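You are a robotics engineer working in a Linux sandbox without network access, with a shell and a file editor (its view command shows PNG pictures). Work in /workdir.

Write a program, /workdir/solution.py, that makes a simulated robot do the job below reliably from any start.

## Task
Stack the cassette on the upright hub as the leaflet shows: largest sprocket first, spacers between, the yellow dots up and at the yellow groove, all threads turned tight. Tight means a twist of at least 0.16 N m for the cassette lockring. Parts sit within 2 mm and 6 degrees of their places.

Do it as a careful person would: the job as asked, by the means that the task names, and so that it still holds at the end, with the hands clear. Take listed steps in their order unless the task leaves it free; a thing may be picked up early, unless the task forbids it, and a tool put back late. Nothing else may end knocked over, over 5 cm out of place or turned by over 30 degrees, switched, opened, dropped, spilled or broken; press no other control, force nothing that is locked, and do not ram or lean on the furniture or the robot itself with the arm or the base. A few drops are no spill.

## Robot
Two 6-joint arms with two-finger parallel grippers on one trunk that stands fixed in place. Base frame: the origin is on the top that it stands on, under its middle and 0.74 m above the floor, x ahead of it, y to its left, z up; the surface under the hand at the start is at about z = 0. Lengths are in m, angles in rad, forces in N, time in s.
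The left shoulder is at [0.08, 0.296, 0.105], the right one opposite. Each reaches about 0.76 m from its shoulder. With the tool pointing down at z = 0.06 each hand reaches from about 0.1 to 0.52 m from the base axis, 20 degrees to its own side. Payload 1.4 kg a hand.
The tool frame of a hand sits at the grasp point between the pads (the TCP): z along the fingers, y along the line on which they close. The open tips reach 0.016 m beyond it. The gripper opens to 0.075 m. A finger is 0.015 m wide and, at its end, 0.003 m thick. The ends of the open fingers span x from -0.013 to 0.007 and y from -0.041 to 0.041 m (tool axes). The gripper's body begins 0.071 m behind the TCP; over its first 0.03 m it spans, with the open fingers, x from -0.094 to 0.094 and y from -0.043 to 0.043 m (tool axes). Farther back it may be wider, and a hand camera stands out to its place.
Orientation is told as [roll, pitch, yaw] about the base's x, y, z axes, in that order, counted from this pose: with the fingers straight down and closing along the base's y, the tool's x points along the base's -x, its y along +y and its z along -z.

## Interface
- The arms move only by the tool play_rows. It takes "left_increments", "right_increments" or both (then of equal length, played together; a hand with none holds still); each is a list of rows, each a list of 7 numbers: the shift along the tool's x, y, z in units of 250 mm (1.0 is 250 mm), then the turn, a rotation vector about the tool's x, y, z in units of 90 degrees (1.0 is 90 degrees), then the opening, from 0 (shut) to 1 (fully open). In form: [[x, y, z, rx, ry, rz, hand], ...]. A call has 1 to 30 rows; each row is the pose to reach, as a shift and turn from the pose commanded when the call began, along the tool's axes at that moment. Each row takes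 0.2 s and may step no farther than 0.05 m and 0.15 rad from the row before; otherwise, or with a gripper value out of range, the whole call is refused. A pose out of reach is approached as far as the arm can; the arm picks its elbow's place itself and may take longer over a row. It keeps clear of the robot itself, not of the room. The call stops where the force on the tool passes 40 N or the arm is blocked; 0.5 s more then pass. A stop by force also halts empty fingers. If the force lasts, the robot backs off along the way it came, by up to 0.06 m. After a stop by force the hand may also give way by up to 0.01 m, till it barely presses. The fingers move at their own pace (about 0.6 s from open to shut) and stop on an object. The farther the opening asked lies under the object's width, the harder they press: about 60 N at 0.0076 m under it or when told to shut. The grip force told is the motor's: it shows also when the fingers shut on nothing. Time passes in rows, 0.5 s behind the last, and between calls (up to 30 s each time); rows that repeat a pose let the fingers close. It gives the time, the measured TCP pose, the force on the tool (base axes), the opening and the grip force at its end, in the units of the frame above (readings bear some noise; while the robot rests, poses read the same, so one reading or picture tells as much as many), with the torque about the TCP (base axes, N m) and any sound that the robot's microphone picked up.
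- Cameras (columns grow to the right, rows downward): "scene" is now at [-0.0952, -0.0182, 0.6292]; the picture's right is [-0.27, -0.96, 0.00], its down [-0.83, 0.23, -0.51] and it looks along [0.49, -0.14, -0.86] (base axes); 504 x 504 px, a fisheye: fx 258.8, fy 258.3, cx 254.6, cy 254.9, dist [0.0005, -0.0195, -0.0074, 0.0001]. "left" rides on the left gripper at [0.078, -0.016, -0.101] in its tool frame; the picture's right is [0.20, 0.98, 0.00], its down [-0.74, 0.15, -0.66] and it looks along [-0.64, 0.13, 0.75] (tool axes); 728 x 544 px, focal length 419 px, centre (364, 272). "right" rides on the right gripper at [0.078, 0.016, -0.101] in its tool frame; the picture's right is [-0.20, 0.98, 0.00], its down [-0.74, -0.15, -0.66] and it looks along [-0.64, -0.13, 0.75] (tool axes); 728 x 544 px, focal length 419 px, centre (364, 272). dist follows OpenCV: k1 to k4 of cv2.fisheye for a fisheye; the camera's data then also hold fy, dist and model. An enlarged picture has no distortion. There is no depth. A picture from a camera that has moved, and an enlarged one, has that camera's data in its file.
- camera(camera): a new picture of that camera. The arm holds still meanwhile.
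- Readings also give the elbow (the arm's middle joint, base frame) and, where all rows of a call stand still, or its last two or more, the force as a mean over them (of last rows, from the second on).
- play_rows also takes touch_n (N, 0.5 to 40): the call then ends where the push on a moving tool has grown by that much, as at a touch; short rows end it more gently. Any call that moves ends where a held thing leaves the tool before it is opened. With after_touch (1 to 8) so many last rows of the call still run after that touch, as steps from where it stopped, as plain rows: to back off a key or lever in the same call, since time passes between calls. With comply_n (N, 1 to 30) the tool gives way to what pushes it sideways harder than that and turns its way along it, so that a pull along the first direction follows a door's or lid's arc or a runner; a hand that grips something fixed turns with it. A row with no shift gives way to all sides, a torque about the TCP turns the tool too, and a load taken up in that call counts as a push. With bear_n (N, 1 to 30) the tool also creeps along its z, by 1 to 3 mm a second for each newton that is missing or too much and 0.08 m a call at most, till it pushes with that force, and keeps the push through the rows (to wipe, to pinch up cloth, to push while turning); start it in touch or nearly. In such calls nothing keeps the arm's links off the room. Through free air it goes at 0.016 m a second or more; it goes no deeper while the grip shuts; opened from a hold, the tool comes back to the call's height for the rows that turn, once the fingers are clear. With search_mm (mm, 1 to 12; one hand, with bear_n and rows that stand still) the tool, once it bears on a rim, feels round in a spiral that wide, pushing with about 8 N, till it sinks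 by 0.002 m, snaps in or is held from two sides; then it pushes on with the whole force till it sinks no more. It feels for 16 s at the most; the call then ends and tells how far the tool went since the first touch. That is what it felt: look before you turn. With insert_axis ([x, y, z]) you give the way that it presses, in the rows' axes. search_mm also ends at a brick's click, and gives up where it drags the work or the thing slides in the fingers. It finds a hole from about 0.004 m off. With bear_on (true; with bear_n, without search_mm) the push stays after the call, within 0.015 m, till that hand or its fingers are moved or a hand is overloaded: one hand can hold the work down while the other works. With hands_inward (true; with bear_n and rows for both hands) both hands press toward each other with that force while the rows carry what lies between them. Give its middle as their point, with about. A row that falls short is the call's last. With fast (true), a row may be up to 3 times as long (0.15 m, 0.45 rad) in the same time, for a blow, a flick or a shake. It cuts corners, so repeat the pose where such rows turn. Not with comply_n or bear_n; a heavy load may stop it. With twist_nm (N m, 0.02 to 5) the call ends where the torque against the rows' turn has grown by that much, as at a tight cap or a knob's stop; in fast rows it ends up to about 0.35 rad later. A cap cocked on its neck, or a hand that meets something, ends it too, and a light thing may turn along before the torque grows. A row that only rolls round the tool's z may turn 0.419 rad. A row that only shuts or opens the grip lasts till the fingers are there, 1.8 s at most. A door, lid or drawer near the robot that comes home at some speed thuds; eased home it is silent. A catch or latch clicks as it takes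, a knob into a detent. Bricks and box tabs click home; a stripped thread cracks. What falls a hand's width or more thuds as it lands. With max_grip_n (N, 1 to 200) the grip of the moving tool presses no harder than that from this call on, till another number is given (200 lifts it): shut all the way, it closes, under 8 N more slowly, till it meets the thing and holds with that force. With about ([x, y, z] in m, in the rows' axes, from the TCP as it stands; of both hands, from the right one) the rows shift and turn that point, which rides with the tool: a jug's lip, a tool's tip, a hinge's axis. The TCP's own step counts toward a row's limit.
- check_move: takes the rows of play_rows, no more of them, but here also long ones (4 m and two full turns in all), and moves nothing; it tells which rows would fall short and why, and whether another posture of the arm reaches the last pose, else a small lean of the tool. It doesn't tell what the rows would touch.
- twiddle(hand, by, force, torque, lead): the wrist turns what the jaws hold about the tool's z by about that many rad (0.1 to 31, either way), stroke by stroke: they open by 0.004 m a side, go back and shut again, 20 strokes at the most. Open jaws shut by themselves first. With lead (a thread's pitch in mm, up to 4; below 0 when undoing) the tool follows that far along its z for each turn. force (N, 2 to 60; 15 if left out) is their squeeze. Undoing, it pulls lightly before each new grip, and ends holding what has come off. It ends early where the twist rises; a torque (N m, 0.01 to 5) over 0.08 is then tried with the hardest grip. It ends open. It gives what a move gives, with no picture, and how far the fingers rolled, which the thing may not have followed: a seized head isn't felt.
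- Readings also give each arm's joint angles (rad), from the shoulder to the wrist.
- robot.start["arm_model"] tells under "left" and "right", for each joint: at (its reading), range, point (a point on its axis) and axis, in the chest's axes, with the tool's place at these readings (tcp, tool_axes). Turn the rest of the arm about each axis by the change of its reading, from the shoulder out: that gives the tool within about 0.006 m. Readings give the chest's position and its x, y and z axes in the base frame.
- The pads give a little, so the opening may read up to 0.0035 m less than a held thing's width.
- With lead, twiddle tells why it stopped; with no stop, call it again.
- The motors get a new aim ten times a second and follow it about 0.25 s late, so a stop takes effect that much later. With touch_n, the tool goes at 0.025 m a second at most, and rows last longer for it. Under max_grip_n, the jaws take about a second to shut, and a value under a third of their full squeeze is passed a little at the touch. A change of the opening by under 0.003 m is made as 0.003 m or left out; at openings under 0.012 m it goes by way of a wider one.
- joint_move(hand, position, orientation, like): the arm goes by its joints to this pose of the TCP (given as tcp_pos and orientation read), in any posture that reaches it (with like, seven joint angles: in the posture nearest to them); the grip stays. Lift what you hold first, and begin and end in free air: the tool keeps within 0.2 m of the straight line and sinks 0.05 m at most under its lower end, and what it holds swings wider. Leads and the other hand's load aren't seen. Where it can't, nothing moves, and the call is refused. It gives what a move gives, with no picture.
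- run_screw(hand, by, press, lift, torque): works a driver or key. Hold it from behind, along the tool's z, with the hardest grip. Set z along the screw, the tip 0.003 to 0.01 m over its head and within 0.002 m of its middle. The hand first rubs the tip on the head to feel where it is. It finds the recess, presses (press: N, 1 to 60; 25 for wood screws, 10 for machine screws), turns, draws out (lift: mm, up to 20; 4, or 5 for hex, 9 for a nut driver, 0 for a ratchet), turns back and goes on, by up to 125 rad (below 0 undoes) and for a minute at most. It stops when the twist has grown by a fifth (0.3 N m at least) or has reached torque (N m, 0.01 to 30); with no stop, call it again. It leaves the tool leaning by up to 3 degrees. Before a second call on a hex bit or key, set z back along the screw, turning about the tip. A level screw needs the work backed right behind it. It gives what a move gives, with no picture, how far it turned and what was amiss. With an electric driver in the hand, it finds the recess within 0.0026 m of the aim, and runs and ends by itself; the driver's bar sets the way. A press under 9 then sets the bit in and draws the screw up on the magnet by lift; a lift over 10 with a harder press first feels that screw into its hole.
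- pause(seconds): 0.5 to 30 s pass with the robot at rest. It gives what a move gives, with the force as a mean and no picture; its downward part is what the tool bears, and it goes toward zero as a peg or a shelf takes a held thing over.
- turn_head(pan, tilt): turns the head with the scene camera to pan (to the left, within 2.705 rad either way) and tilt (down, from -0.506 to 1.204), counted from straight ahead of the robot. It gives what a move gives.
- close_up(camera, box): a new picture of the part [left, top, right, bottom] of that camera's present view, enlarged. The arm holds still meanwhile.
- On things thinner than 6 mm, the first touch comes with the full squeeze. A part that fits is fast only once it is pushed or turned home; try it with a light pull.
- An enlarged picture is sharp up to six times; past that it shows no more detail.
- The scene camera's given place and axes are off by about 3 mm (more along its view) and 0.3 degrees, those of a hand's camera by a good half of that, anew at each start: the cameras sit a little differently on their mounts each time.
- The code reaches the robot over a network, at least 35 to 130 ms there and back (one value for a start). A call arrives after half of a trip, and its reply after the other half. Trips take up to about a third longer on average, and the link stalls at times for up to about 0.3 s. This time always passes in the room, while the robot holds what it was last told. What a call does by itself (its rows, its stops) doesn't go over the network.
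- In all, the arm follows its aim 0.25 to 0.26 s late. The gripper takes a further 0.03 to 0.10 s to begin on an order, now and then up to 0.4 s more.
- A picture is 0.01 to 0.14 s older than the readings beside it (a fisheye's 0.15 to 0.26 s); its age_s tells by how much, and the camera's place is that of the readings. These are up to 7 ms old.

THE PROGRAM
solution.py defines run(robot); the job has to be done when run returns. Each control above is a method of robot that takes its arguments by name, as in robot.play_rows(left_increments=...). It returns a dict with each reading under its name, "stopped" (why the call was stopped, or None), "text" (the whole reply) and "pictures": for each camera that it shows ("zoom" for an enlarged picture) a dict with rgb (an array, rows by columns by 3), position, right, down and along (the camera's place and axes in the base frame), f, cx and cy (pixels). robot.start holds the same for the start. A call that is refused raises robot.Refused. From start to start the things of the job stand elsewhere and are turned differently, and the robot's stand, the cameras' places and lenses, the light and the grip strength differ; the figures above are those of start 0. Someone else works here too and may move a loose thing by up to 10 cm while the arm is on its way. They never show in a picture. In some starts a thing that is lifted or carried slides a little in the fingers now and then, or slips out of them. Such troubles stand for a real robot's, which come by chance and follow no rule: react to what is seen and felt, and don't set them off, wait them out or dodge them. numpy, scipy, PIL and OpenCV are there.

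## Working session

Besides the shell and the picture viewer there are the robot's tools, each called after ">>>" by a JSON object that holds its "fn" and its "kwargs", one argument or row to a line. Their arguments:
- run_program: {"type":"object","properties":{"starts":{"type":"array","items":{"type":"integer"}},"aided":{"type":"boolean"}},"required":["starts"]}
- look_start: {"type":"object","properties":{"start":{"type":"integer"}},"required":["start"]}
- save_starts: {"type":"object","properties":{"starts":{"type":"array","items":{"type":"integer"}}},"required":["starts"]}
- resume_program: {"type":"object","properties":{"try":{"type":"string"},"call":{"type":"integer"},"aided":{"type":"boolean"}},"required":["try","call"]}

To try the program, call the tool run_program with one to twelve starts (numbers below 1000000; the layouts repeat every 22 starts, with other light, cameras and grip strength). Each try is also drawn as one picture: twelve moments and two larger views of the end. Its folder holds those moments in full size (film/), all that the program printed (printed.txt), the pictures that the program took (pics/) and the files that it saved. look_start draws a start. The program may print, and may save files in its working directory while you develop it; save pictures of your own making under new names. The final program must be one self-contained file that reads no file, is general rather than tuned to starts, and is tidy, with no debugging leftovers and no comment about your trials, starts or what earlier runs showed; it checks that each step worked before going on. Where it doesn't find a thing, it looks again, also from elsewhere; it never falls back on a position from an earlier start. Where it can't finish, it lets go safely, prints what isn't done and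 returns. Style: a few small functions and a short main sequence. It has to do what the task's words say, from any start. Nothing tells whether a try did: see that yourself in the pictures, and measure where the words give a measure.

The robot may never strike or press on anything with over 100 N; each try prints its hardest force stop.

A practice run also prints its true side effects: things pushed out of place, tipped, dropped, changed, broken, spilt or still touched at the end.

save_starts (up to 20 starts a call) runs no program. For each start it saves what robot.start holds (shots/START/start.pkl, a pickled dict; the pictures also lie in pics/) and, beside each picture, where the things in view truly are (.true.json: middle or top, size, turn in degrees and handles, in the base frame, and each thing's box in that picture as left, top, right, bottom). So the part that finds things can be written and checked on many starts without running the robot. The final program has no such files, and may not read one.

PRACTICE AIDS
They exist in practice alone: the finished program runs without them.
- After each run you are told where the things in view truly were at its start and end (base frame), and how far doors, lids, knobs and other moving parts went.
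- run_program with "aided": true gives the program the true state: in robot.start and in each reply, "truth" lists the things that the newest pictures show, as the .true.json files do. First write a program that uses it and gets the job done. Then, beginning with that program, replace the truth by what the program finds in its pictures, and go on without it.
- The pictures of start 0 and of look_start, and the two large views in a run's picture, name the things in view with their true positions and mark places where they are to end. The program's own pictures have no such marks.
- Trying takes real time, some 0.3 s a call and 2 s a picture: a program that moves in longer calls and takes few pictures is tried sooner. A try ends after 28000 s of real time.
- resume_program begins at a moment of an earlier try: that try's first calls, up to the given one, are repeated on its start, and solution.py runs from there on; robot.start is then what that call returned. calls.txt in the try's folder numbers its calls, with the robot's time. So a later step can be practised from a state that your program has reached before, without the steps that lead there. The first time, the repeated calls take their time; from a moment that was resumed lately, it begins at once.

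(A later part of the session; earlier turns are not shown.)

View /workdir/tmp/a.png

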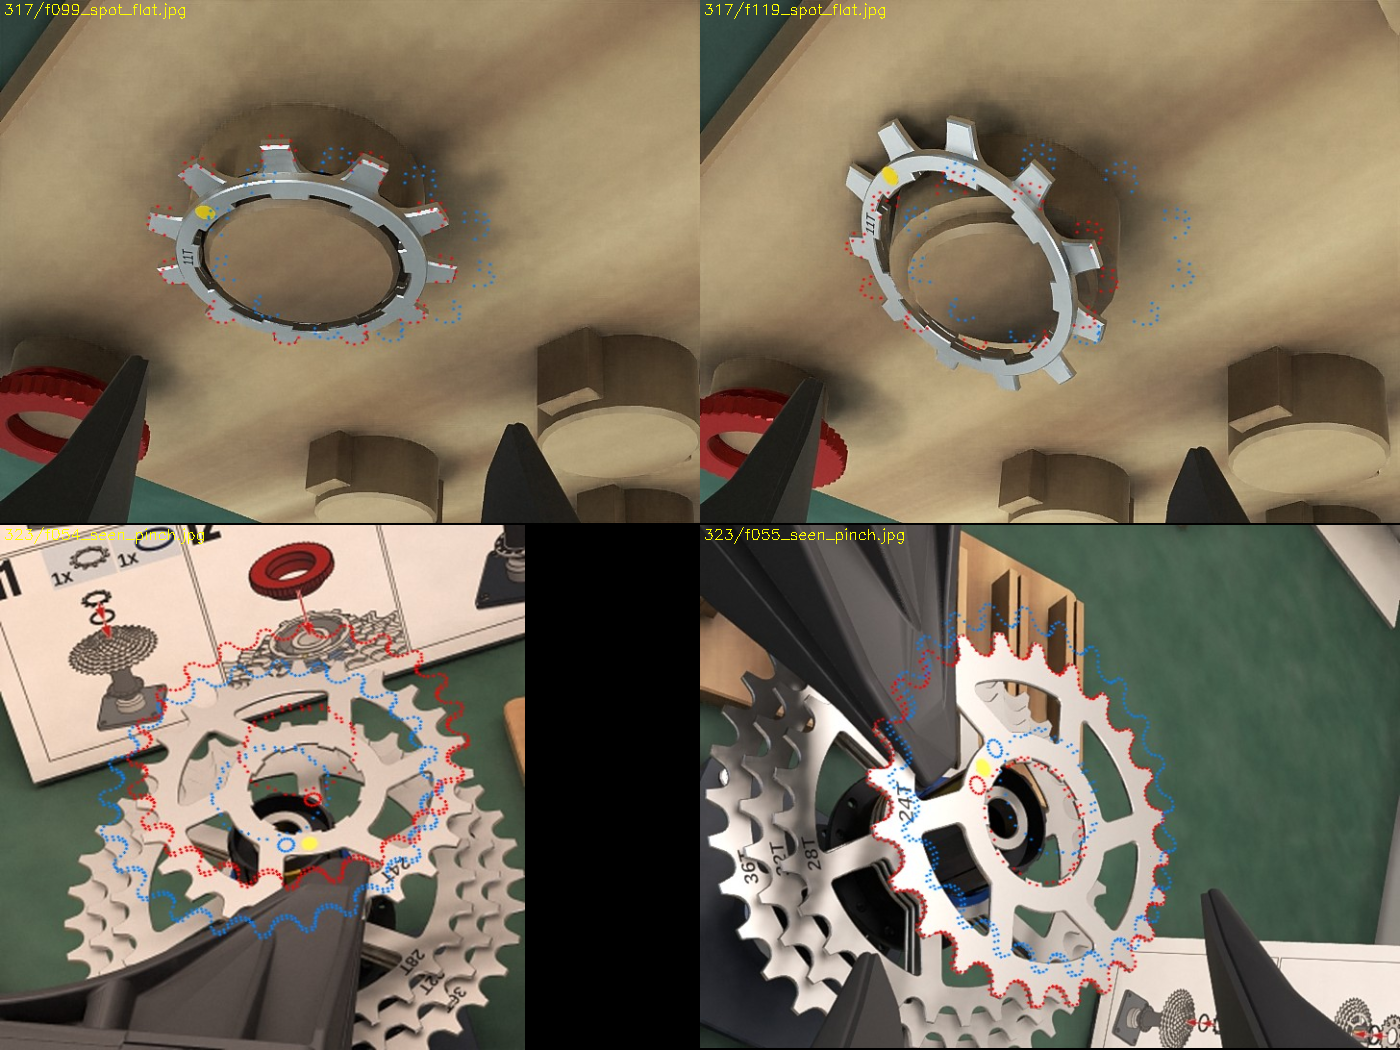

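```bash
cd /workdir && ls && wc -l src/*.py
```

```text
__pycache__
build.py
dev.py
fake.py
lib0.py
lib1.py
lib2.py
lib3.py
lib4.py
main.py
models.py
pics
runs
see.py
sheet.py
shots
solution.py
src
start0
tmp
vis1.py
  169 src/a_geo.py
  266 src/b_arm.py
  148 src/c_see.py
  212 src/d_models.py
   70 src/e_survey.py
   76 src/f_bench.py
  189 src/g_plan.py
  167 src/h_rack.py
  216 src/i_hub.py
   72 src/j_loose.py
  116 src/k_job.py
 1701 total
```

```bash
cd /workdir && cat src/a_geo.py src/b_arm.py
```

```text
"""Stacks the ten-speed cassette on its hub and turns the lockring tight."""
import contextlib
import itertools

import cv2
import numpy as np
from numpy.linalg import inv, norm
from scipy import ndimage, optimize, signal
from scipy.spatial.transform import Rotation

X, Y, Z = np.eye(3)
RANDOM = np.random.default_rng(0)


class Trouble(Exception):
    """A step did not work."""


class Dropped(Exception):
    """A part has left the hand."""


def retry(times, step, recover):
    """Gives what the step gives; after a trouble it recovers and tries again."""
    for _ in range(times - 1):
        try:
            return step()
        except Trouble:
            recover()
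    return step()


# ---------------------------------------------------------------- poses (4 x 4, also in batches)

def pose(place=(0, 0, 0), axes=np.eye(3)):
    place, axes = np.asarray(place, float), np.asarray(axes)
    T = np.zeros(np.broadcast_shapes(place.shape[:-1], axes.shape[:-2]) + (4, 4))
    T[..., :3, :3], T[..., :3, 3], T[..., 3, 3] = axes, place, 1
    return T


def turn(axis, angle):
    K = np.cross(np.eye(3), axis)
    angle = np.asarray(angle, float)[..., None, None]
    return pose(axes=np.eye(3) + np.sin(angle) * K + (1 - np.cos(angle)) * K @ K)


def twist(v):
    return pose(v[..., :3], Rotation.from_rotvec(v[..., 3:]).as_matrix())


def untwist(T):
    return np.concatenate([T[..., :3, 3], Rotation.from_matrix(T[..., :3, :3]).as_rotvec()], -1)


def moved(T, by):
    return pose(by) @ T


def lifted(T, height):
    return moved(T, np.multiply.outer(height, Z))


def apply(T, points):
    return points @ np.swapaxes(T[..., :3, :3], -1, -2) + T[..., None, :3, 3]


def unit(v):
    return v / (norm(v, axis=-1, keepdims=True) + 1e-12)


def heading(T):
    return np.arctan2(T[1, 0], T[0, 0])


def level(T):
    return pose(T[:3, 3]) @ turn(Z, heading(T)) @ turn(X, np.pi * (T[2, 2] < 0))


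def wrap(angle):
    return (angle + np.pi) % (2 * np.pi) - np.pi


def grid(*values):
    return [v.ravel() for v in np.meshgrid(*values, indexing="ij")]


def line(start, end, step=0.02, angle=0.1):
    """The poses of a straight move, without its start."""
    v = untwist(inv(start) @ end)
    n = int(max(norm(v[:3]) / step, norm(v[3:]) / angle)) + 1
    return start @ twist(np.outer(np.arange(1, n + 1) / n, v))


# ---------------------------------------------------------------- kinematics of an arm

DOWN = pose(axes=np.diag([-1.0, 1, -1]))
FLANGE = pose([0.1663, 0, -0.044]) @ turn(Y, np.pi / 2)
UPPER_ARM, FOREARM, BEND = 0.264, np.hypot(0.245, 0.06), np.arctan2(0.06, 0.245)
LOW = np.array([-2.58, -1.536, 0.35, -1.476, -1.45, -2.059])
HIGH = np.array([2.58, 2.059, 3.054, 1.536, 1.45, 2.059])


def links(base, q):
    """The poses of upper arm, forearm, wrist and tool."""
    upper = pose(base) @ turn(Z, q[..., 0]) @ pose([0.02, 0, 0]) @ turn(Y, q[..., 1])
    fore = upper @ pose([0, 0, UPPER_ARM]) @ turn(Y, q[..., 2] - np.pi / 2)
    wrist = fore @ pose([0.245, 0, 0.06]) @ turn(Y, q[..., 3])
    return upper, fore, wrist, wrist @ pose([0.074, 0, 0]) @ turn(Z, q[..., 4]) @ turn(X, q[..., 5]) @ FLANGE


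def joints(base, T):
    """The joint angles for a tool pose; out of reach they lie beyond the elbow's range."""
    W = T @ inv(FLANGE)
    x, y, z = np.moveaxis(W[..., :3, 3] - base, -1, 0)
    swing = np.arctan2(y, x)
    M = turn(Z, -swing) @ W
    pitch = np.arctan2(-M[..., 2, 0], M[..., 0, 0])
    out, up = np.hypot(x, y) - 0.02 - 0.074 * np.cos(pitch), z + 0.074 * np.sin(pitch)
    elbow = np.arccos(np.clip((out**2 + up**2 - UPPER_ARM**2 - FOREARM**2) / (2 * UPPER_ARM * FOREARM), -1, 1))
    shoulder = np.arctan2(out, up) - np.arctan2(FOREARM * np.sin(elbow), UPPER_ARM + FOREARM * np.cos(elbow))
    return np.stack([swing, shoulder, elbow + BEND, pitch - shoulder - elbow - BEND + np.pi / 2,
                     np.arcsin(np.clip(M[..., 1, 0], -1, 1)), np.arctan2(-M[..., 1, 2], M[..., 1, 1])], -1)


class Solid:
    """An obstacle: a box with the given half sizes, rounded about its z by radius."""

    def __init__(self, place, half, radius=0.0):
        self.inverse, self.half, self.radius = inv(place), np.array(half), radius

    def gap(self, balls):
        d = abs(apply(self.inverse, balls[..., :3])) - self.half
        side = np.hypot(np.maximum(d[..., 0], 0), np.maximum(d[..., 1], 0)) - self.radius
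        return (np.hypot(np.maximum(side, 0), np.maximum(d[..., 2], 0)) - balls[..., 3]).min(-1)


def post(place, radius, bottom, top):
    return Solid(pose([place[0], place[1], (bottom + top) / 2]), [0, 0, (top - bottom) / 2], radius)


def carried(T, balls):
    centres = apply(T, balls[:, :3])
    return np.concatenate([centres, np.broadcast_to(balls[:, 3:], centres.shape[:-1] + (1,))], -1)


def gap_between(a, b):
    gaps = [(norm(a[..., :3] - ball[..., None, :3], axis=-1) - a[..., 3] - ball[..., 3:]).min(-1)
            for ball in np.moveaxis(b, -2, 0)]
    return np.min(gaps, 0)


# Balls (x, y, z, radius) that cover the links.
UPPER_BALLS = np.array([(0, 0, z, r) for z, r in ((0, 0.036), (0.041, 0.036), (0.1, 0.028), (0.15, 0.03), (0.21, 0.032), (0.264, 0.042))])
FORE_BALLS = np.array([(x, 0, 0.06, 0.038) for x in (0.03, 0.085, 0.14, 0.19, 0.245)])
WRIST_BALLS = np.array([(0.04, 0, 0.02, 0.042), (0.074, 0, 0.065, 0.042)])
HAND_BALLS = np.array([(-0.044, 0, z, 0.032) for z in (-0.125, -0.165)]
                      + [(x, y, -0.083, 0.026) for x in (-0.075, -0.043, -0.011) for y in (-0.026, 0.026)])


def camera_balls(side):
    return np.array([(0.085, -0.016 * side, -0.112, 0.026), (0.035, -0.008 * side, -0.113, 0.016)])


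def finger_balls(width):
    """From the roots to the two tips."""
    plate = ((-0.081, -0.063, 0.016), (-0.042, -0.055, 0.015), (-0.005, -0.055, 0.0185), (-0.028, -0.027, 0.009),
             (-0.004, -0.024, 0.009), (-0.008, -0.005, 0.007), (0.001, 0.009, 0.005))
    return np.array([(x, s * (width / 2 + r - 0.003), z, r) for x, z, r in plate for s in (1, -1)])


# ---------------------------------------------------------------- an arm

FULL_OPENING = 0.075
ROW_UNITS = np.repeat([0.25, np.pi / 2], 3)
ERROR_SPREAD = np.r_[np.radians([1, 0.4, 0.4, 1, 1, 5]), 0.01, 0.01, 0.01]
PARKED = {"left": (1.8, -0.3, 1.5, 0.5, 0, 0), "right": (-2.0, 0.2, 1.1, 0.6, 0, 0)}
WRIST_SLACK = np.array([0, 0, 0, 0.06, 0.086, 0])
TRUNK = Solid(pose(0.035 * X) @ turn(Y, -0.37), [0, 0, 0.7], 0.034)
OUT_OF_SIGHT = (-2.45, 1.0, 0.6, -1.0, 0, 0)
SHOULDER_BALLS, FINGER_BALLS = 2, len(finger_balls(0))


class Arm:
    """Takes and gives true poses: the readings are corrected by joint offsets and a shift of the base."""

    def __init__(self, robot, hand, obstacles):
        self.robot, self.hand, self.obstacles = robot, hand, obstacles
        self.side = 1 if hand == "left" else -1
        self.base = np.array([0.06, 0.3 * self.side, 0.105])
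        self.error = np.zeros(9)
        self.reply = robot.start
        self.told = self.reading
        self.opening = min(self.width, FULL_OPENING)
        self.part, self.hold, self.span, self.way_back = None, np.eye(4), 0.0, None
        self.other, self.barred = None, []
        self.picture = robot.camera(camera=hand)["pictures"][hand]
        view, model = View(self.picture), finger_model(self.width)
        fingers = view.fit(model, view.slide(model, self.reading, 0.005), [0.002, 0.002, 0.002, 0.0001, 0.0001, 0.003])
        off = (inv(self.reading) @ fingers.place)[:3, 3] if fingers.share > 0.5 else np.zeros(3)
        self.mount = pose(-off) @ inv(self.reading) @ camera_pose(self.picture)

    @property
    def reading(self):
        axes = Rotation.from_euler("xyz", self.reply[self.hand + "_orientation"]).as_matrix()
        return pose(self.reply[self.hand + "_tcp_pos"], axes) @ DOWN

    @property
    def width(self):
        return self.reply[self.hand + "_gripper_width"]

    @property
    def tool(self):
        return self.corrected(self.reading)

    @property
    def aim(self):
        return self.corrected(self.told)

    @property
    def held(self):
        """The pose of the part in the hand; hold is the tool's pose in that part's frame."""
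        return self.tool @ inv(self.hold)

    @property
    def lag(self):
        return self.aim @ inv(self.tool)

    def forward(self, q):
        return links(self.base + self.error[6:], q + self.error[:6])[-1]

    def inverse(self, T):
        return joints(self.base + self.error[6:], T) - self.error[:6]

    def corrected(self, reading):
        return self.forward(joints(self.base, reading))

    def balls(self, q, width, error):
        """The balls round upper arm, forearm with wrist, camera, and hand with fingers."""
        upper, fore, wrist, tool = links(self.base + error[6:], q + error[:6])
        return (carried(upper, UPPER_BALLS), np.concatenate([carried(fore, FORE_BALLS), carried(wrist, WRIST_BALLS)], -2),
                carried(tool, camera_balls(self.side)), carried(tool, np.r_[HAND_BALLS, finger_balls(width)]))

    def body(self):
        return np.concatenate(self.balls(self.inverse(self.tool), max(self.width, self.opening), self.error))

    def load(self, q):
        """The balls round the held part, if there is one."""
        return [carried(self.forward(q) @ inv(self.hold), self.part.balls())] if self.part else []

    def room_to_robot(self, q, width, load):
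        """The robot keeps clear of itself by its readings, so the arm's errors don't count here."""
        upper, fore, camera, grip = self.balls(q, width, 0 * self.error)
        grip = np.concatenate([grip, *load], -2)
        plate, whole = Solid(pose(self.base * (1, 1, 0)), [0.034, 0.093, 0.049]), np.concatenate([upper, fore, camera, grip], -2)
        gaps = [TRUNK.gap(whole), post(self.other.base, 0.06, 0, 0.14).gap(whole), norm(fore[:, -1, :2] - self.base[:2], axis=-1) - 0.08]
        for balls, margin in ((camera, 0.002), (grip, 0.011)):
            gaps += [plate.gap(balls) - margin, gap_between(balls, upper) - margin]
        return np.min(gaps, 0)

    def room(self, q, width=None, near=()):
        """The least distance to anything, with 0.1 rad to a joint's end counting as 0.02 m.

        The fingers may touch the obstacles that are named in near."""
        q, width = np.asarray(q), width or max(self.width, self.opening)
        play = np.minimum(q - LOW, HIGH - q)
        inside = (play + WRIST_SLACK).min(-1) > 0
        room = np.where(inside, 0.005 + np.maximum(0.15 * play, 0.05 * play).min(-1), -0.01)
        if not inside.any():
            return room
        q = q[inside]
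        load = [] if near else self.load(q)
        whole = np.concatenate([*self.balls(q, width, self.error), *load], -2)[:, SHOULDER_BALLS:]
        spare_reach = (UPPER_ARM + FOREARM) / 8 * (q[:, 2] - BEND) ** 2
        gaps = [room[inside], spare_reach, self.room_to_robot(q, width, load)]
        gaps += [0.06 * norm(q - barred, axis=-1) for barred in self.barred]
        gaps += [solid.gap(whole[:, :-FINGER_BALLS] if name in near else whole) for name, solid in self.obstacles()]
        if not near:
            other = np.concatenate([self.other.body(), *self.other.load(self.other.inverse(self.other.tool))])
            gaps.append(gap_between(whole, other) - 0.015)
        room[inside] = np.min(gaps, 0)
        return room

    def reachable(self, poses):
        """The joint angles for the poses; where the wrist can't bend that far, the tool leans outward."""
        for _ in range(6):
            q = self.inverse(poses)
            excess = np.maximum(q[:, 3] - HIGH[3] + 0.004, 0)
            poses = pose(poses[:, :3, 3]) @ twist(np.c_[0 * q[:, :3], polar(excess / 2, q[:, 0] - np.pi / 2)]) @ pose(axes=poses[:, :3, :3])
        return q

    def rows(self, poses, opening):
        steps = untwist(inv(self.told) @ poses) / ROW_UNITS
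        return {self.hand + "_increments": [[*map(float, step), float(opening / FULL_OPENING)] for step in steps]}

    def play(self, poses, opening=None, **options):
        """Moves through the poses; gives the reason if it ended early."""
        self.opening = self.opening if opening is None else opening
        poses = links(self.base, self.reachable(np.array([*line(self.aim, poses[0], 0.048, 0.145)[:-1], *poses])))[-1]
        for i in range(0, len(poses), 30):
            try:
                self.reply = self.robot.play_rows(**self.rows(poses[i:i + 30], self.opening), **options)
            except self.robot.Refused:
                return "refused"
            self.told = poses[i:i + 30][-1]
            reason = self.reply["stopped"] or "out of reach" * ("out of reach" in self.reply["text"])
            if reason:
                self.aim_anew()
                return reason
        return ""

    def aim_anew(self):
        """After a call that ended early, the commanded pose is set to the measured one."""
        self.told = self.reading
        if "now the measured" not in self.reply["text"]:
            with contextlib.suppress(self.robot.Refused):
                self.reply = self.robot.joint_move(hand=self.hand, position=self.reply[self.hand + "_tcp_pos"],
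                                                   orientation=self.reply[self.hand + "_orientation"])

    def follow(self, poses, opening=None, **options):
        reason = self.play(poses, opening, **options)
        if self.part and self.width < max(self.span - 0.005, 0.0003):
            self.part = None
            raise Dropped
        if reason:
            self.barred.append(self.inverse(self.tool))
            raise Trouble(f"the {self.hand} arm was held up")

    def move(self, T, step=0.02, opening=None, rest=0):
        self.follow([*line(self.aim, T, step)] + [T] * rest, opening)

    def grip(self, opening, **options):
        self.follow([self.aim] * 2, opening, **options)

    def take(self, part, hold, way):
        """Notes the part that the tool has taken out by that way."""
        self.part, self.hold, self.span, self.way_back = part, hold, self.width, way[::-1] @ inv(hold)

    def relax(self):
        """Aims at where the tool is, so that it stops pushing."""
        self.move(self.tool)

    def settle(self, T, across=0.001, height=0.0006):
        """Aims beyond T by what the soft joints fall short of it; since they stick and slip, that may take some tries."""
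        for _ in range(8):
            miss = untwist(inv(self.tool) @ T)
            if (abs(T - self.tool)[:3, 3] < (across, across, height)).all() and norm(miss[3:]) < 0.015:
                return
            if norm((self.tool - self.aim)[:3, 3] / (0.013, 0.013, 0.022)) > 1:
                raise Trouble(f"the {self.hand} hand touches something")
            self.move(self.aim @ twist(0.8 * miss), 0.01)

    def clear_ways(self, starts, ends, tight):
        """Which straight ways in joint space keep their distance; near the tight places less of it will do."""
        clear = np.ones(len(starts), bool)
        for parts in ((0.25, 0.5, 0.75, 1), np.arange(1, 32, 2) / 32, np.arange(1, 64, 2) / 64):
            q = starts[clear, None] + (ends - starts)[clear, None] * np.array(parts)[:, None]
            need = np.min([room - 0.003 + 0.04 * norm(q - place, axis=-1) for place, room in tight], 0)
            clear[clear] = (self.room(q) > np.minimum(0.018, need)).all(-1)
            if not clear.any():
                break
        return clear

    def route(self, start, goal):
        """Grows ways from both ends till two of them can be joined."""
        tight, trees = [(end, self.room(end)) for end in (start, goal)], ([[start]], [[goal]])
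        tried = np.zeros((0, 0), bool)
        for _ in range(40):
            tips = [np.array([way[-1] for way in tree]) for tree in trees]
            lengths = [np.array([norm(np.diff(way, axis=0), axis=1).sum() for way in tree]) for tree in trees]
            cost = np.add.outer(*lengths) + norm(tips[0][:, None] - tips[1], axis=-1)
            tried = np.pad(tried, [(0, now - before) for now, before in zip(cost.shape, tried.shape)])
            cost = np.where(tried, np.inf, cost * RANDOM.uniform(1, 1.3, cost.shape))
            i, j = np.unravel_index(np.argsort(cost, None)[:80], cost.shape)
            tried[i, j] = True
            for k in np.flatnonzero(self.clear_ways(tips[0][i], tips[1][j], tight)):
                return trees[0][i[k]] + trees[1][j[k]][::-1]
            for tree, own, far in zip(trees, tips, (goal, start)):
                parents, spread = RANDOM.integers(len(tree), size=60), RANDOM.uniform(0.1, 0.7, (60, 1))
                vias = own[parents] + RANDOM.uniform(0, 0.4, (60, 1)) * (far - own[parents])
                vias += spread * (RANDOM.normal(size=(60, 6)) - [0, 0.7, 0, 0, 0, 0])
                tree += [tree[parents[k]] + [vias[k]] for k in np.flatnonzero(self.clear_ways(own[parents], vias, tight))]
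        raise Trouble(f"the {self.hand} arm finds no free way")

    def travel(self, T, opening=None):
        """Goes to T round the obstacles."""
        self.opening = self.opening if opening is None else opening
        way = self.route(self.inverse(self.aim), self.inverse(T))
        poses = []
        for a, b in zip(way, way[1:]):
            if norm(b - a) > 1e-6:
                fine = self.forward(np.linspace(a, b, 101))
                steps = untwist(inv(fine[:-1]) @ fine[1:])
                rows = np.maximum(norm(steps[:, :3], axis=1) / 0.046, norm(steps[:, 3:], axis=1) / 0.14).max() * 100
                poses += [*self.forward(np.linspace(a, b, int(rows) + 2)[1:]), self.forward(b)]
        self.follow(poses or [T])

    def rise(self):
        """Takes the fingers straight up, leaning the hand outward so that the wrist can follow."""
        T, parts = self.aim, np.arange(1, 9) / 8
        across = turn(Z, self.inverse(T)[0])[:3, 1]
        self.follow(pose(T[:3, 3] + np.outer(parts, 0.16 * Z)) @ turn(across, -0.8 * parts) @ pose(axes=T[:3, :3]))

    def park(self, posture=None):
        parked = np.array(posture or PARKED[self.hand])
        if self.inverse(self.aim)[0] * self.side < abs(parked[0]) - 0.2:
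            self.travel(self.forward(parked))

    def look(self, point=None, size=None):
        """A picture from the hand's camera, enlarged to a square of that size round the point."""
        if point is None:
            picture = self.robot.camera(camera=self.hand)["pictures"][self.hand]
        else:
            picture = enlarge(self.robot, self.hand, self.picture, self.tool @ self.mount, point, size)
        axes = self.reading[:3, :3].T @ camera_pose(picture)[:3, :3]
        return View(picture, self.tool @ pose(self.mount[:3, 3], axes))

    def vantage(self, point, toward, distance, spread=0.2, near=None):
        """A free tool pose from which the camera sees the point between the fingers, from about the direction toward."""
        n = 6000
        away = unit(unit(toward) + RANDOM.normal(0, spread, (n, 3)))
        far = distance * RANDOM.uniform(0.85, 1.5, n)
        aside = turn(Y, RANDOM.uniform(-0.08, 0.08, n)) @ turn(X, RANDOM.uniform(-0.32, -0.18, n))
        across = unit(np.cross(away, RANDOM.normal(size=(n, 3))))
        cameras = pose(point + away * far[:, None], np.stack([across, np.cross(across, away), -away], -1)) @ aside
        tools = cameras @ inv(self.mount)
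        q = self.inverse(tools)
        room = self.room(q)
        near = self.inverse(self.aim if near is None else near)
        cost = norm(away - unit(toward), axis=1) + 0.5 * far / distance + 0.15 * norm(q - near, axis=1)
        sight = np.r_[point, 0] + np.c_[away * far[:, None], np.zeros(n)][:, None] * np.linspace(0.15, 1, 8)[:, None]
        cost += 40 * np.maximum(0.04 - room, 0) + 30 * np.maximum(0.05 - gap_between(sight, self.other.body()[:-FINGER_BALLS]), 0)
        if room[cost.argmin()] < 0.015:
            raise Trouble(f"the {self.hand} camera can't get there")
        return tools[cost.argmin()]
```

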